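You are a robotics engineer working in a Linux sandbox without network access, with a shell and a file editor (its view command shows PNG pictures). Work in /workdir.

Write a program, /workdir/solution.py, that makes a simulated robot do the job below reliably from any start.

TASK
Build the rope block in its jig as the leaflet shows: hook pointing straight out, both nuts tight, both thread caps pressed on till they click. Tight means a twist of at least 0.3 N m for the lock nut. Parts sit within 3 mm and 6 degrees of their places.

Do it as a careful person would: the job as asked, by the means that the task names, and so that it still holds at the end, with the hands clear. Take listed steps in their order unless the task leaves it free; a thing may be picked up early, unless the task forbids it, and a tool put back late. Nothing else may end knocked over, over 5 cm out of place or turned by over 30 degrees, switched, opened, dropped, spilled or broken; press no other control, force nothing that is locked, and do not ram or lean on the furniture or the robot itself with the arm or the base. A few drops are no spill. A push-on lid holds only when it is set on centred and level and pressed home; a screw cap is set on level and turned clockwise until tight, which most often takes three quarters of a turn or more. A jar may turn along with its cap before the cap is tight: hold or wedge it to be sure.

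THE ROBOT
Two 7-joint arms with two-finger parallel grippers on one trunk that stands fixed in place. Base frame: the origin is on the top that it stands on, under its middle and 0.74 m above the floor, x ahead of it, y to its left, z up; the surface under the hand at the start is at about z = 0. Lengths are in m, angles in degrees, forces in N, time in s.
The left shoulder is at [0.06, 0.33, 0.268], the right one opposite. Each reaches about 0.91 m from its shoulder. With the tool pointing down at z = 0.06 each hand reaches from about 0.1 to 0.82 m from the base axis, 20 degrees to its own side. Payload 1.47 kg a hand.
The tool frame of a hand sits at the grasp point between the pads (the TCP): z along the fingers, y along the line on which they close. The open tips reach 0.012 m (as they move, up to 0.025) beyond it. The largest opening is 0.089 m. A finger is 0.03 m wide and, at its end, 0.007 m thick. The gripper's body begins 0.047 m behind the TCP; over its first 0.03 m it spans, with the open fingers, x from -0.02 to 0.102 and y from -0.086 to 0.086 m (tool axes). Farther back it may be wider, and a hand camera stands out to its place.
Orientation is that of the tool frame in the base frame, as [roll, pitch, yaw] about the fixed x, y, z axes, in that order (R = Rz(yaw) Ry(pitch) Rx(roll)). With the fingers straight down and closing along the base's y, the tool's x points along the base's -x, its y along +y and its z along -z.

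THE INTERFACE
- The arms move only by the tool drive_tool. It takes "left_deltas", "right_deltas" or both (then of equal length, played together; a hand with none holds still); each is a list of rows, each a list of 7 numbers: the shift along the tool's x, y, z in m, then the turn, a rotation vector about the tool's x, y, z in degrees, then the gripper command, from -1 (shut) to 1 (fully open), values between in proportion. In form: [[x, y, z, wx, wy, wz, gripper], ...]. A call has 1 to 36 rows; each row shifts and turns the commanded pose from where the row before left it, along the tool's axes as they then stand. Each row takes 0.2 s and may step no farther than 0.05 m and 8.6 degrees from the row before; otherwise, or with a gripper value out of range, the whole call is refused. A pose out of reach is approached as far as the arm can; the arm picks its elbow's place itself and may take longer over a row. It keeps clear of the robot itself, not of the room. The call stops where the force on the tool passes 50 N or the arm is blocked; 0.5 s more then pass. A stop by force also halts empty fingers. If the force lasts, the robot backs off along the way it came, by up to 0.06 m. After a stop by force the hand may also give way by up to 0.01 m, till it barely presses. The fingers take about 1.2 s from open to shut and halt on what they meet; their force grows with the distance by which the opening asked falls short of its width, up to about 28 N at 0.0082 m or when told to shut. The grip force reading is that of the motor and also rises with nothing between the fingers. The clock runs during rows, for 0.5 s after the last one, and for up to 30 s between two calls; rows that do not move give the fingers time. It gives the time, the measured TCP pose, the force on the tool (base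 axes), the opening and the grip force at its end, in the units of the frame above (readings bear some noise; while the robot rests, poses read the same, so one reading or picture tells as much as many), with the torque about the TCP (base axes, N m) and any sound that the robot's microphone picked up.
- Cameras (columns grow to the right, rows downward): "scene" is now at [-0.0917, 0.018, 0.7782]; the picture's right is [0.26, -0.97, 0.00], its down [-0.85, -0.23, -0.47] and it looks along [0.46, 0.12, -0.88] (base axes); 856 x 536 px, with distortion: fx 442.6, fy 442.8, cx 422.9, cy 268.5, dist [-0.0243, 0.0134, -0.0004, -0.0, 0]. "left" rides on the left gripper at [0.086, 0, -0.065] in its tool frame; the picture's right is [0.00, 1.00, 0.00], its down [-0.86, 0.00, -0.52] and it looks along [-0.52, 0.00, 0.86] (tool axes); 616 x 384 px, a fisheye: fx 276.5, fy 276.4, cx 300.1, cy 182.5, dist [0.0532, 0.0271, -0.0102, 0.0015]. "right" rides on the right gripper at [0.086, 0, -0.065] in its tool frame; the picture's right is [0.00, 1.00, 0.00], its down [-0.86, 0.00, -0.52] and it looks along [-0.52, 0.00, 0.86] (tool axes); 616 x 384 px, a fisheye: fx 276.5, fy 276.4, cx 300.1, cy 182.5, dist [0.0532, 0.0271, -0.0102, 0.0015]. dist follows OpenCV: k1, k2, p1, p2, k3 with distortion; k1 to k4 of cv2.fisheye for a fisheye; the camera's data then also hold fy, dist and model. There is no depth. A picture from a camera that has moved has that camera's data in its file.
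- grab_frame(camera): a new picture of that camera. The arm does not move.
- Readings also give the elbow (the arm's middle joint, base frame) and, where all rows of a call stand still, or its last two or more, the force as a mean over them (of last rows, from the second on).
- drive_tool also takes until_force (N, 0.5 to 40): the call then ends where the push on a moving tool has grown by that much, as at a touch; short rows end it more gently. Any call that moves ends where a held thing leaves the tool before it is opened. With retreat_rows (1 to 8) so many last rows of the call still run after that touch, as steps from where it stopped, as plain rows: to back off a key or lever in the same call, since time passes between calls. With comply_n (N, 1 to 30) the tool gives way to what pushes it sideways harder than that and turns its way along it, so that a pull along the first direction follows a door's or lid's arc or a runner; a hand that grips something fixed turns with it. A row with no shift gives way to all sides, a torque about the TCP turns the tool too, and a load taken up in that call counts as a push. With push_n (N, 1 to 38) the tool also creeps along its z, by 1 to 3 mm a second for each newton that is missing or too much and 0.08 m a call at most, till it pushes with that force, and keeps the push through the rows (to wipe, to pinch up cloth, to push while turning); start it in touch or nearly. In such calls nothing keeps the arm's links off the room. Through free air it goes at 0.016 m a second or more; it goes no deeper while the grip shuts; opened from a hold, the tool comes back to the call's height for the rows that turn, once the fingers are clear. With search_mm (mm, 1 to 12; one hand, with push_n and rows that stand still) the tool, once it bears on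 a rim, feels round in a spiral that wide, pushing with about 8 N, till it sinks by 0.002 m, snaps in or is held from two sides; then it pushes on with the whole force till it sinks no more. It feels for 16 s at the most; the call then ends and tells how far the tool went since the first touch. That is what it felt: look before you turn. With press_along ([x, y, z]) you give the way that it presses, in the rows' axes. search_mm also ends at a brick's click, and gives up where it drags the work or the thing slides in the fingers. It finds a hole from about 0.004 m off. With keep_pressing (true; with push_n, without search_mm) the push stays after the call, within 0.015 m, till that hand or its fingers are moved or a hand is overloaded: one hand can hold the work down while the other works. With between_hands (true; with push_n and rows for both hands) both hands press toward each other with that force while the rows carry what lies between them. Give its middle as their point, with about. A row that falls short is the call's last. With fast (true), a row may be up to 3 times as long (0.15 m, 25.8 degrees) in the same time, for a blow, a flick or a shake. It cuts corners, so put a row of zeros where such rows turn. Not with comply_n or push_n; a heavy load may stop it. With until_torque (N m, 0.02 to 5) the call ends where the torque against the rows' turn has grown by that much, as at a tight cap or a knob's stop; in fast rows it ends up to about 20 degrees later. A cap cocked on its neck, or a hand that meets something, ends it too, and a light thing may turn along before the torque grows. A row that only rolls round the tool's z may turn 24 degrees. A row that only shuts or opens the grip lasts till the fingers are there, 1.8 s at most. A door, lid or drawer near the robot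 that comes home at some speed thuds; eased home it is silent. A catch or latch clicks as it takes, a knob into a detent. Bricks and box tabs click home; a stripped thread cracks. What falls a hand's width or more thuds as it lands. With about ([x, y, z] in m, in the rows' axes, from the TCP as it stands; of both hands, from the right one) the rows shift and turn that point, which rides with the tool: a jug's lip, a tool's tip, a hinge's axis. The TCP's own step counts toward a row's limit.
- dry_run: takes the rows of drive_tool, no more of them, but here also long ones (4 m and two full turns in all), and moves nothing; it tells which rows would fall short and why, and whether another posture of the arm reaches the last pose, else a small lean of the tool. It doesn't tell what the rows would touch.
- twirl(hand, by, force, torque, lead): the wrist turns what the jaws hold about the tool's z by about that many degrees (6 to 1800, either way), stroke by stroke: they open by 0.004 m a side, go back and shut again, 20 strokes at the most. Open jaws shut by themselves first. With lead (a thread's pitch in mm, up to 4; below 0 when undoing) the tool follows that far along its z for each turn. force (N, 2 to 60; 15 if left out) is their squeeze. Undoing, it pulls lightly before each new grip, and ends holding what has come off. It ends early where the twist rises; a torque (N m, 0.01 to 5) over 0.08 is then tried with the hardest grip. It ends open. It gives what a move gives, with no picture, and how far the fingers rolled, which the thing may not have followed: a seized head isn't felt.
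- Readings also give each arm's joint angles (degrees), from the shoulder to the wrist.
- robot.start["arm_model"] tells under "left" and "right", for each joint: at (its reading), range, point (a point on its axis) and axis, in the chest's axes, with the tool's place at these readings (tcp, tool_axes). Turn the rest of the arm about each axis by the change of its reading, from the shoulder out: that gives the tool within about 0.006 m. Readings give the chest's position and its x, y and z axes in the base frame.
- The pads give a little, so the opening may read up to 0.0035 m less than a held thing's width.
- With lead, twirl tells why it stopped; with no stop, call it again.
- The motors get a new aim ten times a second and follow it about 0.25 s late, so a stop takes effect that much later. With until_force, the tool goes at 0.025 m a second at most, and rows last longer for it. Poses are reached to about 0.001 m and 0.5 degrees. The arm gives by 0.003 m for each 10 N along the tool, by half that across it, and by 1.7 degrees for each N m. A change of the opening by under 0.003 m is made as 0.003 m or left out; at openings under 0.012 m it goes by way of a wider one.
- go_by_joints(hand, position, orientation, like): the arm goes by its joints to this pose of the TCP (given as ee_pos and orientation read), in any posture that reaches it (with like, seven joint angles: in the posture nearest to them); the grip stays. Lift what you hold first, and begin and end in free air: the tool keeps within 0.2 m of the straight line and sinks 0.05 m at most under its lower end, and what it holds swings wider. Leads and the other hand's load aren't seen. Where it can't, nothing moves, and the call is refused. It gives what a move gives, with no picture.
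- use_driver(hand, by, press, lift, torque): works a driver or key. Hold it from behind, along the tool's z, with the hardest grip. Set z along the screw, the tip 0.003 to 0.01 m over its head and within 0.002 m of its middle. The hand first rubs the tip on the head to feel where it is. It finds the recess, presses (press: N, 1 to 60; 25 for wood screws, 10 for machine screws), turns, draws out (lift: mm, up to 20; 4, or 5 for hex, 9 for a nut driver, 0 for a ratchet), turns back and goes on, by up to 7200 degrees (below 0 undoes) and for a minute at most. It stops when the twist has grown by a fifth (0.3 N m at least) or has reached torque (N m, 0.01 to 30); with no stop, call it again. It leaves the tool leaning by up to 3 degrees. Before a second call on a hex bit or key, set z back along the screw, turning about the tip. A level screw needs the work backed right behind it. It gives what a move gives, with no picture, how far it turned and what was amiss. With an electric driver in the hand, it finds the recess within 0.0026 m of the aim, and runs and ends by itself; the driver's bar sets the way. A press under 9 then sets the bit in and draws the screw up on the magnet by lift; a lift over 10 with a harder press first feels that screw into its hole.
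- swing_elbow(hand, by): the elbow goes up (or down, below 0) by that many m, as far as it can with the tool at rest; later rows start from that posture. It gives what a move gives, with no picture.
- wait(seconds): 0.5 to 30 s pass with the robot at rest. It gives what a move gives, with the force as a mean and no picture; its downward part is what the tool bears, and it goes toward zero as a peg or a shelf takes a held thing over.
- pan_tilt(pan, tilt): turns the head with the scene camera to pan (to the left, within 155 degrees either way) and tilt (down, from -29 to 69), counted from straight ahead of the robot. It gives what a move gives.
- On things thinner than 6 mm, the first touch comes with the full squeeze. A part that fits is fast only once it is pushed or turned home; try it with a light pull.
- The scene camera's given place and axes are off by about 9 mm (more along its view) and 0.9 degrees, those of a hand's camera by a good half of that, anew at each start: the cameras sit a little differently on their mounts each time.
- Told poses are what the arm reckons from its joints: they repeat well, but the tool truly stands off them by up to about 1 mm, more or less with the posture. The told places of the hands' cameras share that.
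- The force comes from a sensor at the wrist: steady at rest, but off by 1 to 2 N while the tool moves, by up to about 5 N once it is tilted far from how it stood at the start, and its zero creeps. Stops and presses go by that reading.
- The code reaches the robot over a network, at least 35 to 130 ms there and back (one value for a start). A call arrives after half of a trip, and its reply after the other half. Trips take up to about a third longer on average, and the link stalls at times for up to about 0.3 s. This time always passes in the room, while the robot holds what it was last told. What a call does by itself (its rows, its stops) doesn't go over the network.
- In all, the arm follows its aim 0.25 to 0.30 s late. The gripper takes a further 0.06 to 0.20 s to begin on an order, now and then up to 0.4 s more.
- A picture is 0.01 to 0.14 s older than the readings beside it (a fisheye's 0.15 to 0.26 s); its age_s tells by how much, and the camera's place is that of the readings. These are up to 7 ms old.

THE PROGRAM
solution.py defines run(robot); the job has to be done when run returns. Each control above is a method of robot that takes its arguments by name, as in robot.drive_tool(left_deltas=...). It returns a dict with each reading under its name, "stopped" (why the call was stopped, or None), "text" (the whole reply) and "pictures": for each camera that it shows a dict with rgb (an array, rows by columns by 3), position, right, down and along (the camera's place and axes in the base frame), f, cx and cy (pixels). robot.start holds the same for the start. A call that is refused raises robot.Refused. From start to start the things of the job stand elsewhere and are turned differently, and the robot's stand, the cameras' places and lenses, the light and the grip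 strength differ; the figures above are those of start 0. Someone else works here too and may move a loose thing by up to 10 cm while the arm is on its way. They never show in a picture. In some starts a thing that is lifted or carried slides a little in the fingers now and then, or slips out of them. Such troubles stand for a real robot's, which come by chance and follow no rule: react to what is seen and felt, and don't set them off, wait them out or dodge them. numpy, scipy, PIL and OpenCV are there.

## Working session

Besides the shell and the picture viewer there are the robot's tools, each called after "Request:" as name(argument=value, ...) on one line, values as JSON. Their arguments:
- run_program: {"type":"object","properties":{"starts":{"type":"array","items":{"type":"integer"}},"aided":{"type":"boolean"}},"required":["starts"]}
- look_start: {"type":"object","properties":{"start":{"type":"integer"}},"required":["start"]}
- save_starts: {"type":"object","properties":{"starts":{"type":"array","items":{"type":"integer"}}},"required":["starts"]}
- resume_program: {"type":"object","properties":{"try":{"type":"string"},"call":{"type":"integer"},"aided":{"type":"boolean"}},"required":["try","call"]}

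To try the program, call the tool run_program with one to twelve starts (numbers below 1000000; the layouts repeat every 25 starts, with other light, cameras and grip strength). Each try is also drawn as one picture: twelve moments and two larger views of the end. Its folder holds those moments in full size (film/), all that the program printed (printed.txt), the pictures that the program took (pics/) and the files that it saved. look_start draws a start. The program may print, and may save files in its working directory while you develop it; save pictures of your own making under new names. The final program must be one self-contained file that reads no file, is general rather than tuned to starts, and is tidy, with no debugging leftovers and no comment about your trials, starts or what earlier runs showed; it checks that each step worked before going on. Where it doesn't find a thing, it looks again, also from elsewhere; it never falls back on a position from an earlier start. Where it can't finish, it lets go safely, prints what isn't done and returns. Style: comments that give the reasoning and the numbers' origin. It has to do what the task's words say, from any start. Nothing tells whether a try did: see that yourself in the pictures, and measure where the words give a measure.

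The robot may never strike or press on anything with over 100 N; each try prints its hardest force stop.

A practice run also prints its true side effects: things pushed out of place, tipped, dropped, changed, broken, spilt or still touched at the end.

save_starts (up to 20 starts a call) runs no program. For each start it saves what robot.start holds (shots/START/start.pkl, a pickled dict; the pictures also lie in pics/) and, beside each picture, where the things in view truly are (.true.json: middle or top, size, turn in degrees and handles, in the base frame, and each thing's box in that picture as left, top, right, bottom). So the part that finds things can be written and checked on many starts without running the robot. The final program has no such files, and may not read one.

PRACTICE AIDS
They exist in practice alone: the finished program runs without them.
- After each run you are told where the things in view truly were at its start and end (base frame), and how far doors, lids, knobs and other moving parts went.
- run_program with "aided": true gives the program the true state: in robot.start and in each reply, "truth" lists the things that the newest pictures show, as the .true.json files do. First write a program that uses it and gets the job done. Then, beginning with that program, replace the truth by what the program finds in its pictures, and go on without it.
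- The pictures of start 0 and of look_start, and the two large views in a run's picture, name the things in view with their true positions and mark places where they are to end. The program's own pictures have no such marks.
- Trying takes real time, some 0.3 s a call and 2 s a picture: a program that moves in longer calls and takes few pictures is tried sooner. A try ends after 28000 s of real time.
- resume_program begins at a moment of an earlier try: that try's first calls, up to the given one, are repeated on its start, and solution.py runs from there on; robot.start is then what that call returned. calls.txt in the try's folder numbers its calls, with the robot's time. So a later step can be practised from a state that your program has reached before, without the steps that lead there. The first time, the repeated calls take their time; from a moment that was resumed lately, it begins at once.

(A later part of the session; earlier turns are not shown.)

```bash
cd /workdir; cat src/h_job.py
```

```text
# --------------------------------------------------------------------------
# The job
# --------------------------------------------------------------------------

@dataclass
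class Step:
    kind: Kind
    x: float            # the pin: 0 for the main pin, PIN_GAP for the hook's
    seat: float         # height of the part's underside at the end
    rest: float = None  # where it comes to rest when merely slid on, if that is higher

    def name(self):
        return f"{self.kind.name} on the {'hook' if self.x else 'main'} pin at {self.seat * 1000:.0f} mm"

    def pose(self, yaw=0.0):
        return flat_pose((self.x, 0), self.rest or self.seat, yaw)


# The leaflet's order; the heights add up from the parts' thicknesses.
STEPS = [Step(SPACER, PIN_GAP, 0.012), Step(SHEAVE, 0, 0.012), Step(DIVIDER, 0, 0.028),
         Step(BUSH, PIN_GAP, 0.032), Step(SHEAVE, 0, 0.032), Step(HOOK, PIN_GAP, 0.032),
         Step(DIVIDER, 0, 0.048), Step(SPACER, PIN_GAP, 0.052), Step(SHEAVE, 0, 0.052),
         Step(TOP_PLATE, 0, 0.068), Step(NUT, 0, 0.075, 0.084), Step(NUT, PIN_GAP, 0.075, 0.084),
         Step(CAP, 0, 0.088, 0.089), Step(CAP, PIN_GAP, 0.088, 0.089)]

TIGHT = 0.3     # N m, as the task asks


class Job:
    def __init__(self, robot):
        self.robot = robot
        self.hands = [Hand(robot, name) for name in ("left", "right")]
        self.flipped = [FlippedHand(hand, flip) for hand in self.hands for flip in (1, -1)]
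        self.bench = Bench(self.hands)
        self.mover = Mover(self.bench)
        self.steps = list(STEPS)        # those still to do
        self.chart = None               # the table as first seen
        self.held = None                # the part in the fingers, its pose in the tool's frame

    # ---- Looking round ----

    def get_ready(self):
        """Parks both arms straight ahead, first the one that stands farther out."""
        for hand in sorted(self.hands, key=lambda h: -h.side * h.aim[0][1]):
            radius, azimuth, _, roll, _ = hand.polar(hand.aim)
            if hand.side * azimuth < 0:         # stretching first brings the elbow in from the side
                radius = max(radius, 0.48)
            hand.move(hand.line(hand.from_polar(radius, azimuth, HIGH, roll, 0)))
            hand.unfold(hand.from_polar(0.48, 0, HIGH, roll, 0))
            hand.unfold(hand.from_polar(0.3, 0, HIGH, 0, 0))

    def look_round(self, places):
        """Pictures from high poses, which are safe wherever the leaflet and the wall stand."""
        views = []
        for hand in self.hands:
            for radius, azimuth, roll in places:
                hand.unfold(hand.from_polar(radius, hand.side * azimuth, HIGH, hand.side * roll, 0))
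                views.append(hand.look())
            hand.unfold(hand.from_polar(0.3, 0, HIGH, 0, 0))
        return views

    def find_jig(self, views):
        """Places the jig and the leaflet roughly; returns the poses that the leaflet may have."""
        bench = self.bench
        found = [find for view in views for find in close_up(view, bench.screens()).find(PINNED_PLATE)]
        if not found:
            raise Trouble("the jig is not to be seen")
        bench.jig = bench.plate = max(found, key=lambda find: find[0])[1]
        poses = leaflet_poses(views, bench.screens(), bench.jig)
        if not poses:
            raise Trouble("the leaflet is not to be seen, so no low move is safe")
        bench.set_leaflet(poses[0])
        return poses[:4]

    def calibrate(self, hand):
        """Pictures of the jig with the wrist turned all round, from near and far."""
        bench, views = self.bench, []
        azimuth = bearing(bench.jig[0] - hand.shoulder)
        for roll, z, ahead, aside in ((-130, 0.19, 0, 0), (-90, 0.14, 0, 0.05), (-40, 0.14, 0.04, 0),
                                      (0, 0.14, -0.04, -0.03), (40, 0.19, 0.03, 0.05),
                                      (90, 0.14, 0, -0.05), (130, 0.14, 0.03, 0.02)):
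            yaw = azimuth + 180 + roll
            xy = bench.jig[0][:2] + ahead * heading(yaw) + aside * heading(yaw + 90)
            try:
                self.mover.travel(hand, (np.array([*xy, z]), tool_axes(yaw)), FULL_OPENING)
                views.append(hand.look())
            except Trouble:
                continue
        if len(views) < 4:
            raise Trouble(f"the {hand.name} hand cannot look at the jig from enough sides")
        bench.jig, share = calibrate(views, bench.jig)
        bench.plate = bench.jig
        if share < 0.6:
            raise Trouble(f"the {hand.name} camera's pictures do not fit the pinned plate")
        return views

    def survey(self):
        bench = self.bench
        views = self.look_round(((0.3, 0, 50), (0.5, 0, -30), (0.5, 0, 125), (0.5, -28, -140),
                                 (0.5, -28, 40), (0.5, 0, 30)))
        try:
            poses = self.find_jig(views)
        except Trouble:
            views += self.look_round([(0.45, -25, roll) for roll in (0, 90, 150, -70, -150)] + [(0.55, 0, -130)])
            poses = self.find_jig(views)
        near = [view for hand in self.hands for view in self.calibrate(hand)]
        masks = [view.unhidden() for view in views]
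        leaflet, share = max((fit_level(views, masks, leaflet_edges, pose, (0.02, 3.0), (12, 6, 3, 1.5))
                              for pose in poses), key=lambda fit: fit[1])
        if share > 0.35:        # the right pose has 0.5 or more, a wrong one about 0.25
            bench.set_leaflet(leaflet)
        handle = Map(*TABLE, 0.003, level=0.093)
        for view in views:
            handle.add(view, bench.screens())
        blue = handle.points[handle.ring_share("blue", 0, 0.004) > 0.6][:, :2]
        if len(blue) > 20:
            bench.set_spanner(blue[np.linalg.norm(blue - np.median(blue, axis=0), axis=1) < 0.06])
        self.chart = Map(*TABLE, 0.00125)
        for view in views + near:
            self.chart.add(view, bench.screens())
        bench.notice(self.chart, (DIVIDER, TOP_PLATE))
        bench.set_rack()
        bench.notice(self.chart, self.kinds())
        self.search(self.kinds())

    def kinds(self):
        return list(dict.fromkeys(step.kind for step in self.steps))

    def missing(self, kinds):
        return [kind for kind in kinds if len(self.bench.lying(kind)) < sum(step.kind is kind for step in self.steps)]

    def seek_strays(self, chart, kinds):
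        for kind in self.missing(kinds):
            self.bench.loose += self.bench.finds(chart, kind, stray=True)[:1]

    def search(self, kinds, likely=()):
        """Looks from one place after another until as many parts are known as are needed.

        Places are `likely` for a part that has fallen or has gone from where it was.
        """
        spots = [np.array([x, y]) for x in (0.15, 0.38, 0.6, 0.8) for y in (0.0, 0.22, -0.22, 0.47, -0.47)]
        if likely:
            spots = [*likely, *sorted(spots, key=lambda spot: math.dist(spot, likely[0]))]
        for spot in spots:
            if not self.missing(kinds):
                return
            view = self.look_at(spot)
            if view:
                chart = close_up(view, self.bench.screens())
                self.bench.notice(chart, self.kinds())
                self.seek_strays(chart, kinds if likely else [])

    def look_at(self, spot):
        """A picture of that place from the first pose that gives one, or None."""
        for hand in sorted(self.hands, key=lambda h: math.dist(h.shoulder[:2], spot)):
            for z, roll, back in itertools.product((0.24, HIGH), (0, 70, -70, 140, -140), (0.0, 0.12)):
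                yaw = bearing(spot - hand.shoulder[:2]) + 180 + roll
                pose = np.array([*(spot - back * heading(yaw)), z]), tool_axes(yaw)
                if not self.mover.has_failed(hand, pose) and self.mover.approach(hand, pose, FULL_OPENING):
                    try:
                        self.mover.travel(hand, pose, FULL_OPENING)
                        return hand.look()
                    except Trouble:
                        break
        return None

    # ---- Choosing a grip ----

    def seat_yaws(self, step, grasp):
        """The part's turns on its pin. The fingers have to close across the line of the pins.

        Tightening the nuts turns the pinned plate clockwise to the end of its play and leaves
        the hook behind on its rest, so the hook is laid for that.
        """
        if step.kind is HOOK:
            return [wrap(bearing(self.bench.jig[1][:, 0]) - bearing(self.bench.plate[1][:, 0])) - 3.0]
        return [0.0] if step.kind.tail else [a - yaw_and_lean(grasp[1])[0] for a in (0, 180)]

    def seat_pose(self, hand, step, grasp):
        """The tool's pose with the part on its seat, or None if this grip cannot put it there."""
        bench, solids = self.bench, self.bench.obstacles(hand, jig=False)
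        poses = [compose(compose(bench.plate, step.pose(yaw)), grasp) for yaw in self.seat_yaws(step, grasp)]
        for pose in sorted(poses, key=lambda pose: abs(hand.polar(pose)[3])):
            above = raised(pose, 0.135 - step.pose()[0][2])
            if (abs(yaw_and_lean(pose[1])[1]) < 16 and not hand.flip and not self.mover.has_failed(hand, above)
                    and self.mover.clear(hand, [raised(pose, 0.01), above], step.kind.opening(), solids)):
                return pose
        return None

    def choices(self, part, step, direct_only=False):
        """The grips on a part as (cost, hand, grasp), the best first."""
        bench, kind, found = self.bench, part.kind, []
        flipped = [hand for hand in self.flipped if math.dist(hand.shoulder[:2], part.pose[0][:2]) < 0.22]
        for hand in self.hands + ([] if direct_only or kind.foot else flipped):
            solids = bench.obstacles(hand, without=part)
            for lean, grasp in grasps(part):
                pose = compose(part.pose, grasp)
                if (direct_only and abs(lean) > 16) or self.mover.has_failed(hand, hover(pose)):
                    continue
                gap = bench.clearance(hand, pose, kind.opening(), solids)
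                if gap <= 0:
                    continue
                seat = self.seat_pose(hand, step, grasp)
                if seat is None and direct_only:
                    continue
                radius, _, _, roll, _ = hand.polar(pose)
                # Setting the part down on the way is the last resort. Otherwise: room round the
                # fingers, an upright tool, little wrist roll (above all with the elbow folded), no
                # arm that has failed there, and a middling reach.
                cost = (60 * (seat is None) + np.interp(gap, (0, 0.004, 0.012), (90, 15, 0))
                        + 1.2 * abs(lean) + (0.06 if radius > 0.2 else 0.3) * abs(roll)
                        + 25 * self.mover.failures_near(hand, hover(pose))
                        + 100 * max(0, 0.26 - radius, radius - 0.55) + 150 * max(0, -hand.side * pose[0][1])
                        + (0 if seat is None else 0.06 * abs(hand.polar(seat)[3])))
                found.append((cost, hand, grasp))
        return sorted(found, key=lambda choice: choice[0])

    def usable(self, hand, part, grasp):
        """Whether there is a way to a grip, the last of it along the fingers."""
        pose, opening = compose(part.pose, grasp), part.kind.opening()
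        return (self.mover.clear(hand, [backed(pose, z) for z in (0.0, 0.015, 0.035, 0.055)], opening,
                                 self.bench.obstacles(hand, without=part))
                and self.mover.approach(hand, hover(pose), opening) is not None)

    def choose(self, step):
        """The best (hand, part, grasp) for a step, or None."""
        choices = [(cost - 100 * part.score, hand, part, grasp) for part in self.bench.lying(step.kind)
                   for cost, hand, grasp in self.choices(part, step)]
        return next((choice[1:] for choice in sorted(choices, key=lambda choice: choice[0])
                     if self.usable(*choice[1:])), None)

    def better_place(self, part, step):
        """A pose to which a part can be slid over free ground and where it can be gripped, or None."""
        bench, kind, before = self.bench, part.kind, part.pose
        solids = [solid for solid in bench.obstacles(self.hands[0], without=part) if solid not in bench.rack]
        if kind.foot and before[0][2] == RAIL_TOP:          # a plate stays on its rails
            ground, ways = RAIL_TOP, [side * bench.jig[1][:, 1] for side in (1, -1)]
        else:
            ground, ways = 0.0, [np.r_[heading(angle), 0] for angle in range(0, 360, 30)]
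            solids += bench.rack
        # It may already touch or overlap something, but is to get no closer to that.
        points = part.points()
        gaps = [min(0.006, solid.distance(points).min()) - 0.001 for solid in solids]
        best, best_cost = None, math.inf
        for shift in (length * way for length in (0.04, 0.07) for way in ways):
            swept = np.vstack([points + u * shift for u in (0.25, 0.5, 0.75, 1)])
            after = np.r_[(before[0] + shift)[:2], ground], before[1]
            if (all(solid.distance(swept).min() > gap for solid, gap in zip(solids, gaps))
                    and all(solid.distance(apply(after, kind.points())).min() > 0 for solid in solids)
                    and bench.ground(before[0] + 1.3 * shift) == ground):
                part.pose = after
                cost = min((choice[0] for choice in self.choices(part, step)), default=math.inf)
                part.pose = before
                if cost < best_cost:
                    best, best_cost = after, cost
        return best

    def drag(self, part, step):
        """Slides a part to a better place under the shut fingertips; returns whether that could be tried.

        This is for one that no grip can reach, such as a plate close to a shoulder, and for
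        one that has come to lean on something.
        """
        bench, after = self.bench, self.better_place(part, step)
        if after is None:
            return False
        shift = (after[0] - part.pose[0]) * [1, 1, 0]
        top = apply(part.pose, (0.016 if part.kind.foot else 0, 0, part.kind.height))
        hands = sorted(self.hands, key=lambda hand: math.dist(hand.shoulder, top))
        # One that was missed, or seems to lie in something, is propped up by as much as a sheave's height.
        prop = 0.016 * any([part.misses, *(solid.distance(part.points()).min() < -0.002
                                           for solid in bench.obstacles(hands[0], without=part))])
        for lean, hand, roll in itertools.product((0, 12, 24, -20), hands, (0, 30, -30, 60, -60, 90, -90)):
            axes = tool_axes(bearing(top - hand.shoulder) + 180 + roll, lean)
            pose = top - axes @ [0.015 * np.sign(lean), 0, tip_reach(0)], axes
            way = [(pose[0] + u * shift + (1 - u) * prop * UP, axes) for u in (0, 0.5, 1)]
            if (not self.mover.has_failed(hand, hover(pose))
< truncated lines 280-439 >
....name}")
        self.still_held(hand)
        hand.lower(pose, 3)
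        self.release(hand)
        self.bench.loose.append(part)
        hand.move(hand.line(backed(hand.aim, 0.03), step=0.02))
        hand.lift(pose[0][2] + 0.075)

    # ---- Putting a part on its pin ----

    def measure_pins(self, views):
        """Fits the pinned plate's pose to the bare pins; returns whether they were seen."""
        bench = self.bench
        masks = [view.unhidden([apply(view.tool, self.held.points())] if self.held else []) for view in views]
        bare = bench.bare_from(0), bench.bare_from(PIN_GAP)
        if min(bare) > PIN_TOP:
            return False
        turns = range(-4, 5, 2) if max(bare) < PIN_TOP else (0,)        # one pin alone tells no turn
        pose, share = locate(views, masks, lambda eye: pin_edges(eye, *bare), bench.plate, 0.003, turns)
        if share > 0.4:
            bench.plate = pose
        return share > 0.4

    def measure_held(self, view):
        """Fits the held part's edges; returns whether it still sits as it was gripped."""
        view = copy.copy(view)
        view.tool = self.bench.origin
        kind, before, mask = self.held.kind, self.held.pose, view.unhidden()
        pose, share = locate([view], [mask], cap_rim if kind is CAP else kind.edges, before, 0.005, kind.turns())
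        if kind.foot:       # a plate is held off its middle, and may droop
            def place(x, level=pose):
                return compose(level, (x[:3], turn("zy", x[3:]))), None

            x, share = fit_edges([view], [mask], lambda x, eye: kind.edges(eye), place,
                                 (0.001, 0.001, 0.001, 2.0, 2.0), (3, 2, 1.5, 1, 1))
            pose = place(x)[0]
        self.held.pose = pose
        # A firm grip shifts a part by 1 mm at most. A tilted plate or hook fits its edges poorly.
        return share > (0.7 if kind.foot else 0.58 if kind.tail else 0.4) and math.dist(pose[0], before[0]) < 0.002

    def line_up(self, hand, step):
        """Looks at the pins from both sides of the load, then returns the tool's pose at the seat."""
        seat = self.seat_pose(hand, step, invert(self.held.pose))
        if seat is None:
            return None
        views, yaw = [], yaw_and_lean(seat[1])[0]
        above = raised(seat, 0.135 - step.pose()[0][2])
        sides = [np.r_[0.03 * heading(yaw) + side * heading(yaw + 90), 0] for side in (0.06, -0.06)]
        for shift in sorted(sides, key=lambda shift: math.dist(above[0] + shift, hand.aim[0])):
            self.mover.carry(hand, self.held, (above[0] + shift, above[1]))
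            self.still_held(hand)
            views.append(hand.look())
        self.still_held(hand)
        if not self.measure_held(views[-1]):
            return None
        if not self.measure_pins(views):
            raise Trouble("the pins are not where they were")
        return self.seat_pose(hand, step, invert(self.held.pose))

    def feel_for_hole(self, hand, step):
        """Rubs the held part round on the ledge where it has caught; returns whether it sank in.

        The spiral's turns lie 0.45 mm apart, about the play of a bore, and it ends 2.5 mm out.
        A plate is rocked as well, for its second hole. A push of 2 N does not tilt the part.
        """
        hole = flat_pose(apply(self.bench.plate, (step.x, 0, 0)), 0)
        tool, level = compose(invert(hole), hand.aim), hand.pose()[0][2]
        poses = []
        for angle in 214 * np.sqrt(np.arange(1, 91)):           # 0.5 mm apart
            radius = 0.00045 * angle / 360
            rock = 700 * radius * heading(1.6 * angle)[1] if step.kind.foot else 0.0
            poses.append(compose(hole, compose(flat_pose(radius * heading(angle), 0, rock), tool)))
        for first in range(0, len(poses), 5):
            hand.rub(poses[first:first + 5], 2)
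            self.still_held(hand)
            if hand.pose()[0][2] < level - 0.0015:
                return True
        return False

    def slide_on(self, hand, step, seat):
        """Lowers the held part over its pin; returns the height still missing, or None if it does not go on.

        It may catch on the pin's tip, on its shoulder or on the bush. A stop comes 0.25 s late,
        so the way down is slow: more than a few newtons would tilt the part in the fingers.
        """
        hand.move(hand.line(raised(seat, hand.aim[0][2] - seat[0][2])))
        hand.move(hand.line(raised(seat, PIN_TOP + 0.004 - step.pose()[0][2]), step=0.01), rest=2)
        # On the lowest seats the hand would meet the pins' tips; the part slides the rest alone.
        body = apply(seat, hand_points(round(step.kind.opening(), 3))[1])
        short = next(z for z in np.arange(0.0005, 0.06, 0.001)
                     if all(pin.distance(body + z * UP).min() > 0.002 for pin in self.bench.pins()))
        goal = raised(seat, short)
        ledge = step.seat + BUSH.height if step.kind is HOOK else PIN_SHOULDER         # the lowest one

        def past():
            return ledge - step.pose()[0][2] - (hand.pose()[0][2] - seat[0][2])

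        for _ in range(12):
            self.still_held(hand)
            # A catch reads up to 4 mm past its ledge; whatever comes later is only friction.
            free = past() > 0.005
            missing = hand.lower(goal, 5 if free else 1.5 if step.kind.tail else 2.5, 0.0012)
            if missing < 0.002 or free:
                return missing
            if past() <= 0.005:
                if not self.feel_for_hole(hand, step):
                    break
                goal = np.r_[hand.pose()[0][:2], goal[0][2]], hand.aim[1]
                hand.follow([raised(goal, hand.aim[0][2] - goal[0][2])])        # takes the side load off
        self.still_held(hand)
        hand.lift(seat[0][2] + 0.135 - step.pose()[0][2])
        return None

    def tamp(self, hand, step):
        """Pushes down on a part with the fingertips astride its pin; returns whether it is low enough.

        A little rubbing frees one that has jammed askew or lies on the pin's shoulder.
        """
        opening, top = 0.015, compose(self.bench.plate, raised(step.pose(), step.kind.height))
        goals = [(top[0] + tip_reach(opening) * UP, tool_axes(bearing(top[1][:, 0]) + yaw)) for yaw in (0, 180)]
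        for goal in sorted(goals, key=lambda pose: abs(hand.polar(pose)[3])):
            with contextlib.suppress(Trouble):
                hand.lift(0.14)
                self.mover.travel(hand, raised(goal, 0.14 - goal[0][2]), opening)
                for force in (5, 10, 20, 30):
                    if hand.lower(goal, force) < 0.0025:
                        return True
                    circuit = (0.0008 * heading(angle) for angle in range(0, 540, 60))
                    hand.rub([(goal[0] + [*shift, 0], goal[1]) for shift in (*circuit, (0, 0))], force)
                break
        return False

    def seated(self, hand, step):
        """Looks whether the colours of the part's top show round its pin, at the right height."""
        bench, kind = self.bench, step.kind
        yaw = yaw_and_lean(hand.aim[1])[0]
        middle = apply(bench.plate, (step.x, 0, 0))[:2]
        hand.lift(0.15)
        hand.opening = FULL_OPENING
        bench.built.append(Part(kind, step.pose()))
        for aside in (0.0, 0.03):
            place = middle + 0.03 * heading(yaw) + aside * heading(yaw + 90)
            with contextlib.suppress(Trouble):          # from a little short of there it shows as well
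                hand.move(hand.arc((np.r_[place, 0.15], tool_axes(yaw))))
            view = hand.look()
            self.measure_pins([view])
            top = raised(compose(bench.plate, step.pose()), kind.height)
            pins = [post(bench.plate, 0.006, top[0][2], PIN_TOP, x).points() for x in (0, PIN_GAP)]
            mask, colours = view.unhidden([] if kind is CAP else pins, margin=1), colours_of(view.tone)
            pixels = view.project(apply(top, ring(*kind.top[1:])))
            # The share is 0.7 or more with the part there, and 0.35 at most without it.
            if np.average(sample(colours[kind.top[0]], pixels), weights=sample(mask, pixels) + 1e-6) > 0.5:
                return True
        bench.built.pop()
        return False

    def twist(self, hand):
        """Turns the shut fingers on the nut; returns the greatest twist that they kept up.

        A brisk stroke tightens most. The slow one after it passes all of a flat and a corner
        and reads the wrist's sensor at rest, until the twist is a tenth above what is asked.
        """
        radius, azimuth, z, roll, _ = hand.polar(hand.aim)
        hand.opening = NUT.opening()
        hand.move(hand.arc(hand.from_polar(radius, azimuth, z, np.clip(roll, 40, 150), 0)), rest=1)
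        (place, axes), zero, twist = hand.aim, hand.reading("moment")[2], 0.0
        hand.grip(0.0)
        hand.follow([(place, axes @ turn("z", angle)) for angle in range(23, 116, 23)])
        for _ in range(23):
            hand.follow([(place, hand.aim[1] @ turn("z", 3))])
            twist = max(twist, hand.reading("moment")[2] - zero)
            if twist >= 1.1 * TIGHT:
                break
        hand.grip(NUT.opening())
        return twist

    def come_again(self, hand, step, trouble):
        """After a trouble at a nut or cap: lets go, unwinds the arm and returns to above the pin."""
        print(f"{step.name()}: {trouble}")
        xy = apply(self.bench.plate, (step.x, 0, 0))[:2]
        hand.grip(step.kind.opening())
        hand.lift(0.15)
        self.mover.park()
        self.mover.travel(hand, (np.r_[xy, 0.15], tool_axes(bearing(xy - hand.shoulder[:2]) + 180)), hand.opening)

    def tighten(self, hand, step):
        """Runs the nut down its thread, six turns of 1.5 mm, and tightens it."""
        xy, laps = apply(self.bench.plate, (step.x, 0, 0))[:2], 0
        for _ in range(10):
            try:
                hand.opening = NUT.opening()
                hand.move(hand.line((np.r_[xy, hand.aim[0][2]], hand.aim[1])))
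                # The tips go down with the nut, 3 mm a lap, but must stay above the top plate.
                tips = max(step.rest + 0.002 - 0.003 * laps, step.seat + 0.0035)
                hand.lower((np.r_[xy, tips + tip_reach(NUT.width())], tool_axes(yaw_and_lean(hand.aim[1])[0])), 6)
                if laps >= 3 and self.twist(hand) >= TIGHT:
                    hand.lift(0.15)
                    self.bench.built[-1].pose[0][2] = step.seat
                    return
                hand.twirl(720, 1.5)
                laps += 1
            except Trouble as trouble:
                self.come_again(hand, step, trouble)
        raise Stuck("the nut does not get tight")

    def press(self, hand, step):
        """Presses the cap home with the shut fingertips; it takes up to about 35 N."""
        xy = apply(self.bench.plate, (step.x, 0, 0))[:2]
        for force in (24, 32, 39, 39):
            try:
                home = np.r_[xy, step.seat + CAP.height + tip_reach(0)], tool_axes(yaw_and_lean(hand.aim[1])[0])
                hand.grip(0.0)
                hand.move(hand.line(raised(home, 0.008)))
                # The arm gives by 3 mm for each 10 N.
                hand.follow(hand.line(raised(home, -0.016), step=0.001), until_force=force)
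                clicked = bool(hand.reply.get("heard"))
                hand.follow(hand.line(raised(home, 0.004)))
                if clicked:
                    return
            except Trouble as trouble:
                self.come_again(hand, step, trouble)
        raise Stuck("the cap did not click")

    def place(self, step):
        """Fetches a part and slides it on; returns whether it was felt to go all the way down.

        One that sits badly in the fingers is set down instead.
        """
        hand = self.pick(step)
        for _ in range(2):
            seat = self.line_up(hand, step)
            if seat is None:
                break
            missing = self.slide_on(hand, step, seat)
            if missing is not None:
                self.release(hand)
                return missing < 0.0025
        self.set_down(hand, step)
        return False

    def empty_hand(self, step):
        """After a trouble: sets down what the hand still holds, and lifts it clear."""
        hand = self.mover.active
        for _ in range(4):
            with contextlib.suppress(Trouble):
                if self.held and not self.holds(hand):
                    self.release(hand)      # the empty fingers may have shut on a pin
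                if hand.aim[0][2] < 0.14:
                    self.mover.climb(hand, self.held)
                if self.held:
                    self.set_down(hand, step)
                return
        if self.held:
            raise Stuck(f"there is no way to set the {step.kind.name} down")

    def put_on(self, step):
        """Tries until the part is seen on its pin; returns the hand that put it there."""
        for _ in range(25):
            low = step.kind in (NUT, CAP)       # these are driven home and checked afterwards
            try:
                low |= self.place(step)
            except Trouble as trouble:
                print(f"{step.name()}: {trouble}")
                self.empty_hand(step)
            hand = self.mover.active
            below = hand.aim[0][:2]
            if math.dist(below, apply(self.bench.plate, (step.x, 0, 0))[:2]) < 0.045:
                low = low or self.tamp(hand, step)
                if self.seated(hand, step):
                    if low or self.tamp(hand, step):
                        return hand
                    raise Stuck(f"the {step.kind.name} jams on its pin")
            self.search([step.kind], [below])       # for one that has dropped
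        raise Stuck(f"the {step.kind.name} does not get onto its pin")

    def build(self):
        self.get_ready()
        self.survey()
        while self.steps:
            step = self.steps[0]
            hand = self.put_on(step)
            if step.kind is NUT:
                self.tighten(hand, step)
            if step.kind is CAP:
                self.press(hand, step)
            self.steps.pop(0)

    def leave(self):
        """Lets go of anything still held, right on what lies below, and takes the hand clear."""
        hand = self.mover.active
        if self.held:
            hand.lower(raised(hand.aim, 0.025 - hand.aim[0][2]), 3)
        if hand:
            hand.grip(max(hand.opening, hand.reading("grip_width") + 0.014))
            hand.lift(0.15)
            self.mover.park()


def run(robot):
    job = Job(robot)
    try:
        job.build()
        print("The rope block is built.")
    except (Trouble, Stuck, robot.Refused) as trouble:
        print(f"Stopped: {trouble}. Not done: {job.steps[0].name()} and the {len(job.steps) - 1} steps after it.")
    with contextlib.suppress(Trouble, robot.Refused):
        job.leave()
```

```bash
cd /workdir; sed -n 275,445p src/h_job.py
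```

```text
        for lean, hand, roll in itertools.product((0, 12, 24, -20), hands, (0, 30, -30, 60, -60, 90, -90)):
            axes = tool_axes(bearing(top - hand.shoulder) + 180 + roll, lean)
            pose = top - axes @ [0.015 * np.sign(lean), 0, tip_reach(0)], axes
            way = [(pose[0] + u * shift + (1 - u) * prop * UP, axes) for u in (0, 0.5, 1)]
            if (not self.mover.has_failed(hand, hover(pose))
                    and self.mover.clear(hand, way, 0.0, bench.obstacles(hand, without=part))
                    and self.mover.approach(hand, hover(pose), 0.0)):
                break
        else:
            return False
        self.mover.travel(hand, hover(pose), 0.0)
        part = self.still_there(hand, part)
        if part:
            self.mover.reach_down(hand, pose, 0.024 + prop)
            hand.lower(raised(pose, -0.014), 3)
            hand.rub(hand.line((hand.aim[0] + shift, axes), step=0.003), 6)     # the pads grip better than the ground
            part.pose, part.misses = after, 0
            hand.move(hand.line(backed(hand.aim, 0.075), step=0.02))
        return True

    # ---- Fetching ----

    def measure(self, part, view):
        """Fits a loose part's edges in a close picture; returns whether they are there.

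        The right shape has a share of 0.7 or more, mostly over 0.9.
        """
        kind, masks, tilt = part.kind, [view.unhidden(self.bench.screens())], 0
        pose, share = locate([view], masks, kind.edges, part.pose, 0.015, kind.turns())
        if kind.side and share < 0.9:
            other = locate([view], masks, kind.side_edges, part.pose, 0.015, range(-90, 90, 15))
            if other[1] > max(0.65, share):
                (pose, share), tilt = other, 90
        if kind is CAP and not tilt:        # the hole in its underside is a third as bright as the rim
            middle, rim = (sample(view.rgb, view.project(apply(raised(pose, kind.height), ring(*radii))))[:, 0].mean()
                           for radii in ((0.0, 0.003), (0.0065, 0.008)))
            tilt = 180 if middle < 0.5 * rim else 0
        if share > 0.45:
            part.pose, part.tilt = pose, tilt
        return share > 0.45

    def still_there(self, hand, part):
        """Looks at a part and its neighbours from close by; returns it if it lies about where it was seen."""
        bench, view, kind, place = self.bench, hand.look(), part.kind, part.pose[0][:2]

        def near(parts, distance):
            return [other for other in parts if math.dist(other.pose[0][:2], place) < distance]

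        known, chart = list(bench.loose), close_up(view, bench.screens())
        sure = [other for other in near(known, 0.09) if self.measure(other, view)]
        bench.notice(chart, self.kinds(), sure)
        if part in bench.loose and part not in sure:
            bench.loose.remove(part)
            bench.refuted += [part] if kind.side else []
        self.seek_strays(chart, [kind])
        for other in near(bench.loose, 0.09):
            # A large part that has fallen may lie aslant, and then only its colours match.
            if other not in known and (self.measure(other, view) or other.stray and not other.kind.side):
                other.misses = part.misses * (other.offset(part) < 0.016)
                sure.append(other)
        return next((other for other in near(sure, 0.016) if other.kind is kind), None)

    def find_grip(self, step):
        """Brings a hand over a part and looks at it until the grip and the picture agree."""
        bench, last_seen = self.bench, self.bench.jig[0][:2]
        for _ in range(8):
            choice = self.choose(step)
            if choice is None:
                if not any(self.drag(part, step) for part in bench.lying(step.kind)):
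                    self.look_again(step.kind, last_seen)
                continue
            hand, part, grasp = choice
            last_seen = part.pose[0][:2]
            if part.misses >= 2 and self.drag(part, step):
                continue
            yaw, lean = yaw_and_lean(compose(part.pose, grasp)[1])
            self.mover.travel(hand, hover(compose(part.pose, grasp)), step.kind.opening())
            part = self.still_there(hand, part)
            if part is None:
                continue
            for _, other, grasp in self.choices(part, step):
                to_yaw, to_lean = yaw_and_lean(compose(part.pose, grasp)[1])
                if (other is hand and abs(to_lean - lean) < 1 and abs(wrap(to_yaw - yaw)) < 35
                        and self.usable(hand, part, grasp)):
                    return hand, part, grasp
        raise Trouble(f"no hand can get at a {step.kind.name}")

    def look_again(self, kind, last_seen):
        """Forgets the parts of a kind, and seeks them anew, first where they were."""
        known = self.bench.lying(kind)
        self.bench.loose = [part for part in self.bench.loose if part not in known]
        self.search([kind], [part.pose[0][:2] for part in known] + [last_seen])
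        if not self.bench.lying(kind):
            raise Stuck(f"no {kind.name} is to be seen")

    def pick(self, step):
        hand, part, grasp = self.find_grip(step)
        kind, pose = part.kind, compose(part.pose, grasp)
        self.mover.reach_down(hand, pose, 0.024)
        width = hand.grip(0.0) if hand.lower(pose, 6) < 0.003 else hand.opening
        # The pads give by up to 3.5 mm, and a nut is 2.6 mm wider over its corners.
        if -0.005 < width - kind.width() < 0.003:
            self.bench.loose.remove(part)
            in_hand = compose(invert(hand.pose()), part.pose)
            in_hand[0][1] = invert(grasp)[0][1]         # the fingers have centred it
            if part.tilt:
                # Turned by about 60 degrees and let go, it tips over by the rest of a right angle. So it
                # counts as level at the other end of the lean; the fingers end 17 mm below its middle.
                axes = tool_axes(0, -40) if yaw_and_lean(pose[1])[1] > 0 else tool_axes(180, 28)
                in_hand = apply(in_hand, kind.radius * UP) - 0.017 * axes[2], axes.T
            self.held = Part(kind, in_hand)
        else:
            part.misses += 1
            hand.grip(kind.opening())
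        hand.move(hand.line(backed(hand.aim, 0.05), step=0.02))
        if not self.held:
            raise Trouble(f"the fingers missed the {kind.name}, ending {width * 1000:.0f} mm apart")
        return hand

    def holds(self, hand):
        return hand.reading("grip_width") > self.held.kind.width() - 0.006

    def still_held(self, hand):
        if not self.holds(hand):
            raise Trouble(f"the {self.held.kind.name} slipped out of the fingers")

    def release(self, hand):
        kind, self.held = self.held.kind, None
        hand.grip(kind.opening())

    def spare_places(self, hand, step):
        """Places on free table for the held part, first those from where it can go straight to its pin."""
        bench, kind, grasp = self.bench, self.held.kind, invert(self.held.pose)
        solids, offered = bench.obstacles(hand), []
        spots = np.array([(x, y, 0.004) for x in np.arange(0.14, 0.7, 0.03) for y in np.arange(-0.45, 0.46, 0.03)])
        room = np.min([solid.distance(spots) for solid in solids], axis=0)
        table = sample(self.chart.ring_share("table", 0, 0.08), self.chart.cells(spots)).ravel()
        # The arm is most at ease with its wrist, 0.25 m behind the TCP, about 0.42 m ahead.
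        reach = np.linalg.norm(spots[:, :2] - hand.shoulder[:2], axis=1)
        wrist = reach + 0.25 * math.sin(math.radians(yaw_and_lean(grasp[1])[1]))
        cost = (np.abs(wrist - 0.42) + np.maximum(0.25 - spots[:, 0], 0)
                + 0.5 * np.linalg.norm(spots - hand.aim[0], axis=1) - 4 * np.minimum(room, 0.07))
        spots = [spots[i] for i in np.argsort(cost) if room[i] > kind.radius + 0.02 and table[i] > 0.6]
        for direct, spot, roll in itertools.product((True, False), spots, (0, 40, -40, 80, -80, 120, -120)):
            yaw = bearing(spot - hand.shoulder) + 180 + roll - yaw_and_lean(grasp[1])[0]
            part = Part(kind, flat_pose(spot, 0, yaw))
            pose, points = compose(part.pose, grasp), part.points()
            if (all(math.dist(spot, other) > 0.07 for other in offered)
                    and not self.mover.has_failed(hand, raised(pose, 0.045))
                    and min(solid.distance(points).min() for solid in solids) > 0.015
                    and self.mover.clear(hand, [raised(pose, z) for z in (0, 0.045, 0.075)], kind.opening(), solids)
                    and (not direct or self.choices(part, step, direct_only=True))):
                offered.append(spot)
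                yield part

    def set_down(self, hand, step):
        for part in self.spare_places(hand, step):
            pose = compose(part.pose, invert(self.held.pose))
            try:
                self.mover.carry(hand, self.held, raised(pose, 0.045), then=[pose, raised(pose, 0.075)])
                break
            except Trouble:
                self.still_held(hand)
        else:
            raise Trouble(f"there is no free place for the {step.kind.name}")
        self.still_held(hand)
        hand.lower(pose, 3)
        self.release(hand)
        self.bench.loose.append(part)
        hand.move(hand.line(backed(hand.aim, 0.03), step=0.02))
        hand.lift(pose[0][2] + 0.075)
```

```bash
cd /workdir; cat src/a_head.py src/d_parts.py
```

```text
import contextlib
import copy
import functools
import itertools
import math
from dataclasses import dataclass

import cv2
import numpy as np
from scipy.ndimage import map_coordinates
from scipy.optimize import least_squares
from scipy.spatial.transform import Rotation


class Trouble(Exception):
    """A step did not work out; the message says what was seen or felt."""


class Stuck(Exception):
    """The job cannot be finished, and another try would not help."""


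# --------------------------------------------------------------------------
# Frames. A pose is a pair (place, axes) of a 3-vector and a 3 x 3 matrix.
# --------------------------------------------------------------------------

UP = np.array([0.0, 0.0, 1.0])


def wrap(angle, period=360.0):
    return (angle + period / 2) % period - period / 2


def heading(angle):
    return np.array([math.cos(math.radians(angle)), math.sin(math.radians(angle))])


def bearing(vector):
    return math.degrees(math.atan2(vector[1], vector[0]))


def turn(axis, angle):
    return Rotation.from_euler(axis, angle, degrees=True).as_matrix()


def flat_pose(xy, z, yaw=0.0):
    return np.array([xy[0], xy[1], z], float), turn("z", yaw)


def compose(a, b):
    return a[0] + a[1] @ b[0], a[1] @ b[1]


def invert(pose):
    return -pose[1].T @ pose[0], pose[1].T


def apply(pose, points):
    return np.asarray(points, float) @ pose[1].T + pose[0]


def raised(pose, height):
    return pose[0] + height * UP, pose[1]


def backed(pose, distance):
    return pose[0] - distance * pose[1][:, 2], pose[1]


def tool_axes(yaw, lean=0.0):
    """Fingers down, the hand camera looking toward `yaw`.

    A positive lean swings the fingers that way too, which lowers the camera's side.
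    """
    return turn("z", yaw) @ turn("y", -lean) @ np.diag([-1.0, 1.0, -1.0])


def yaw_and_lean(axes):
    yaw = bearing(axes[:, 1]) - 90.0
    return yaw, math.degrees(math.atan2(axes[:2, 2] @ heading(yaw), -axes[2, 2]))


# --------------------------------------------------------------------------
# The parts' shapes, measured in calibrated close-ups. Each has its origin on the underside,
# in the middle of its (main) hole; x runs toward a plate's small hole, the hook's bend or a
# flat of the nut.
# --------------------------------------------------------------------------

PIN_GAP = 0.046
PIN_SHOULDER, PIN_TOP = 0.074, 0.096     # the pins are 12 mm thick up to the first, then 10 mm
BORE = 0.0064                            # radius of the holes that go over the pins
BIG_END, SMALL_END = 0.029, 0.015        # radii of the plates' teardrop
JIG_TOP, RAIL_TOP = 0.012, 0.014         # the pinned plate lies flush with the jig's board

# The hook's bar: x, y and radius along its middle line, which lies 7.5 mm up.
HOOK_BAR = np.array([(14.1, -0.3, 5.8), (26.2, 0.8, 6.2), (46.1, 18.6, 6.8), (59.3, 20.6, 6.9),
                     (71.0, 12.7, 7.6), (75.2, 0.4, 7.6), (70.7, -12.9, 6.9), (60.0, -20.1, 5.5),
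                     (48.0, -21.5, 3.9), (39.6, -25.2, 1.7)]) / 1000


def circle(radius, z, x=0.0, count=36):
    """Points and tangents of a level circle; the tangents run counter-clockwise."""
    angle = (np.arange(count) + 0.5) * 2 * np.pi / count
    out = np.column_stack([np.cos(angle), np.sin(angle), 0 * angle])
    return out * radius + [x, 0, z], np.cross(UP, out)


def polygon(corners, z, spacing):
    """Evenly spaced points and tangents along a closed level polygon."""
    closed = np.vstack([corners, corners[:1]])
    length = np.r_[0, np.cumsum(np.linalg.norm(np.diff(closed, axis=0), axis=1))]
    count = round(length[-1] / spacing)
    at = (np.arange(count) + 0.5) * length[-1] / count
    here, ahead = (np.column_stack([*(np.interp(s, length, c) for c in closed.T), 0 * at + z])
                   for s in (at, at + 1e-5))
    return here, (ahead - here) / np.linalg.norm(ahead - here, axis=1)[:, None]


def teardrop(grow=0.0):
    """Corners of the plates' outline, counter-clockwise."""
    flank = math.degrees(math.acos((BIG_END - SMALL_END) / PIN_GAP))
    big = [(BIG_END + grow) * heading(a) for a in np.linspace(flank, 360 - flank, 60)]
    small = [(SMALL_END + grow) * heading(a) + [PIN_GAP, 0] for a in np.linspace(-flank, flank, 30)]
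    return np.array(big + small)


def joined(*edges):
    return np.vstack([edge[0] for edge in edges]), np.vstack([edge[1] for edge in edges])


def hook_bar(shares):
    """Middle points, directions and radii of the hook's bar at these shares of each stretch."""
    steps = np.diff(HOOK_BAR, axis=0)
    at = np.vstack([HOOK_BAR[:-1] + share * steps for share in shares])
    along = np.tile(steps * [1, 1, 0], (len(shares), 1))
    return at * [1, 1, 0] + 0.0075 * UP, along / np.linalg.norm(along, axis=1)[:, None], at[:, 2:]


def hook_edges(eye):
    middle, along, radius = hook_bar((0.25, 0.42, 0.58, 0.75))
    aside = np.cross(along, eye - middle)
    aside *= radius / np.linalg.norm(aside, axis=1)[:, None]
    return joined(circle(0.015, 0.015), circle(0.0099, 0.015), (middle + aside, along), (middle - aside, -along))


def flanks(eye, radius, heights, x=0.0):
    """Points and tangents where the sight grazes an upright cylinder."""
    toward = eye[:2] - [x, 0]
    grazing = math.degrees(math.acos(min(1.0, radius / np.linalg.norm(toward))))
    return joined(*((np.outer(heights, UP) + [*(radius * heading(bearing(toward) + side * grazing) + [x, 0]), 0],
                     np.outer(0 * heights + side, UP)) for side in (1, -1)))


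def silhouette(eye, radius, low, high):
    """The outline of an upright cylinder: its flanks, and one half of the rim at each end."""
    edges = [flanks(eye, radius, np.linspace(low, high, 9)[1:-1])]
    for z, end_shows in ((low, eye[2] < low), (high, eye[2] > high)):
        rim, tangents = circle(radius, z)
        keep = (rim[:, :2] @ eye[:2] > radius ** 2) != end_shows
        edges.append((rim[keep], tangents[keep]))
    return joined(*edges)


def pin_edges(eye, main_from, hook_from):
    """The edges of both pins, each above the height from which it is bare."""
    edges = []
    for x, bare in ((0.0, main_from), (PIN_GAP, hook_from)):
        if bare > PIN_TOP:
            continue
        for radius, low, high in ((0.006, 0.0, PIN_SHOULDER), (0.0049, PIN_SHOULDER, PIN_TOP)):
            edges.append(flanks(eye, radius, np.arange(max(low + 0.002, bare + 0.004), high - 0.002, 0.0025), x))
        rim, tangents = circle(0.0049, PIN_TOP - 0.001, x, 24)       # under the chamfered end
        far = np.cross(tangents, UP)[:, :2] @ (eye[:2] - [x, 0]) < 0
        edges += [circle(0.0037, PIN_TOP + 0.0007, x, 16), (rim[far], tangents[far])]
    return joined(*edges)


def ring(inner, outer, x=0.0):
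    """Points that fill a level ring."""
    return np.vstack([circle(r, 0, x, 24)[0] for r in np.linspace(inner, outer, 3)])


@dataclass(eq=False)
class Kind:
    name: str
    radius: float           # of the round end, by which all but the hook are gripped
    height: float
    edges: object           # eye -> edge points and tangents
    top: tuple              # (colour, inner radius, outer radius) that tells it from the part below it
    colours: tuple          # (colour, inner radius, outer radius, least share) round the hole
    tail: tuple = ()        # (colour, points, least share) that tell how it is turned
    foot: float = 0.0       # height at which it lies ready
    tip_rise: float = 0.002     # the fingertips' height above its underside in a grip
    side: tuple = ()        # radius and length that it shows on its side, if it can stay lying so

    def discs(self):
        """Its footprint as circles (x, y, radius)."""
        if self is HOOK:
            middle, _, radius = hook_bar((0.0, 0.5))
            return [(0, 0, self.radius), *np.hstack([middle[:, :2], radius])]
        if self.tail:
            return [(PIN_GAP * u, 0, BIG_END + (SMALL_END - BIG_END) * u) for u in (0, 0.35, 0.7, 1)]
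        return [(0, 0, self.radius * (1.15 if self is NUT else 1))]

    def points(self):
        return np.vstack([circle(radius, z, x, 12)[0] + [0, y, 0]
                          for x, y, radius in self.discs() for z in (0, self.height)])

    def turns(self):
        """The turns to try when its edges are sought: any for a nut, a few degrees for the rest."""
        return range(-30, 30, 10) if self is NUT else range(-6, 7, 2) if self.tail else (0,)

    def side_edges(self, eye):
        """Its edges when it lies on its side, its top toward -x."""
        radius, half = self.side[0], self.side[1] / 2
        if self is NUT:         # those of the upper three flats that face the camera
            points, tangents = polygon(np.array([(-1, -1), (1, -1), (1, 1), (-1, 1)]) * [half, 0.0049], radius, 0.0015)
            return joined(*((apply((radius * UP, axes), points), tangents @ axes.T)
                            for axes in (turn("x", angle) for angle in (-60, 0, 60))
                            if eye @ axes[:, 2] > 0.2 * np.linalg.norm(eye)))
        frame = radius * UP, turn("y", -90)
        points, tangents = silhouette(apply(invert(frame), eye), radius, -half, half)
        return apply(frame, points), tangents @ frame[1].T

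    def stray_colours(self):
        """The colours of one that has fallen: it may lie close to other things, a small one any way up."""
        if self.side:
            colour, radius = self.top[0], self.radius
            return ((colour, 0, 0.8 * radius, 0.45), ("no " + colour, radius + 0.006, radius + 0.01, 0.75),
                    ("bench", radius + 0.008, radius + 0.014, 0.45))
        return tuple((*test[:3], 0.2 if test[0] == "bench" else test[3]) for test in self.colours)

    def width(self):
        return 0.0135 if self is HOOK else 2 * self.radius

    def opening(self):
        """The hook's eye and tip leave little room beside its shank."""
        return self.width() + (0.008 if self is HOOK else 0.014)


def round_kind(name, radius, height, rims, top, colours, **more):
    edge = joined(*(circle(*rim) for rim in rims))
    return Kind(name, radius, height, lambda eye: edge, top, colours, **more)


def plate_kind(name, height, foot, colour, least, around, grow=0.0003):
    edge = joined(polygon(teardrop(grow), height, 0.003), *(circle(BORE, height, x, 24) for x in (0, PIN_GAP)))
    inside, outside = (polygon(teardrop(by), 0, 0.004)[0] for by in (-0.005, 0.004))
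    return Kind(name, BIG_END, height, lambda eye: edge, (colour, 0.0078, 0.010),
                ((colour, 0.010, 0.027, least), ("no " + colour, 0.031, 0.036, 0.55), around),
                ((colour, inside[inside[:, 0] > 0.02], least), ("no " + colour, outside[outside[:, 0] > 0.02], 0.6)),
                foot, 0.0005)


def cap_rim(_eye):
    """All that shows of a cap between the fingers."""
    return circle(0.009, 0.0135)


def cap_edges(eye):
    return joined(cap_rim(eye), silhouette(eye, 0.0086, 0, 0.0145))


def leaflet_edges(eye):
    """The lower and the side edges of the A3 leaflet, which leans back by 27 degrees."""
    points, tangents = polygon(np.array([(-0.21, 0), (0.21, 0), (0.21, 0.297), (-0.21, 0.297)]), 0, 0.01)
    axes = turn("x", 63)
    keep = (points[:, 1] < 0.2) & (eye @ axes[:, 2] > 0.03)
    return points[keep] @ axes.T, tangents[keep] @ axes.T


SHEAVE = round_kind("sheave", 0.028, 0.016, ((0.028, 0.0154), (0.0109, 0.016), (BORE, 0.016)), ("brass", 0.0078, 0.010),
                    (("grey", 0.015, 0.026, 0.7), ("brass", 0.0075, 0.0105, 0.35), ("bench", 0.034, 0.04, 0.25)))
SPACER = round_kind("spacer", 0.011, 0.016, ((0.0108, 0.016), (BORE, 0.016)), ("black", 0.0075, 0.010),
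                    (("black", 0.007, 0.0105, 0.6), ("dark", 0.0, 0.007, 0.7), ("no black", 0.014, 0.018, 0.6),
                     ("bench", 0.018, 0.024, 0.45)), tip_rise=0.004, side=(0.0106, 0.016))
BUSH = round_kind("brass bush", 0.0095, 0.016, ((0.009, 0.016), (BORE, 0.016)), ("brass", 0.007, 0.0086),
                  (("brass", 0.007, 0.0088, 0.45), ("dark", 0.0, 0.004, 0.6), ("no yellow", 0.011, 0.015, 0.85),
                   ("bench", 0.013, 0.019, 0.45)), tip_rise=0.004, side=(0.0087, 0.0156))
CAP = Kind("thread cap", 0.009, 0.015, cap_edges, ("orange", 0.0, 0.007),
           (("orange", 0.0, 0.008, 0.7), ("no orange", 0.011, 0.015, 0.6), ("bench", 0.017, 0.022, 0.35)),
           tip_rise=0.003, side=(0.0084, 0.014))
NUT_EDGE = joined(polygon(np.array([0.0098 * heading(a) for a in range(30, 390, 60)]), 0.012, 0.0016),
                  circle(0.005, 0.012, count=24))
NUT = Kind("lock nut", 0.0085, 0.012, lambda eye: NUT_EDGE, ("grey", 0.006, 0.008),
           (("grey", 0.006, 0.008, 0.55), ("dark", 0.0, 0.003, 0.2), ("no grey", 0.012, 0.015, 0.6),
            ("bench", 0.013, 0.018, 0.3)), side=(0.0085, 0.012))
HOOK = Kind("hook", 0.015, 0.015, hook_edges, ("yellow", 0.0112, 0.014),
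            (("yellow", 0.0112, 0.014, 0.5), ("no yellow", 0.0, 0.008, 0.7), ("no yellow", 0.018, 0.022, 0.65)),
            (("yellow", hook_bar((0.25, 0.75))[0] * [1, 1, 0], 0.7),), tip_rise=0.001)
DIVIDER = plate_kind("divider plate", 0.004, RAIL_TOP, "grey", 0.6, ("bench", 0.034, 0.046, 0.4))
TOP_PLATE = plate_kind("top plate", 0.006, RAIL_TOP, "red", 0.6, ("bench", 0.034, 0.046, 0.4))
# The pins hide some of the pinned plate, and the edge of its pocket adds 1.3 mm.
PINNED_PLATE = plate_kind("pinned plate", JIG_TOP, 0.0, "red", 0.45, ("wood", 0.034, 0.046, 0.6), grow=0.0013)
```

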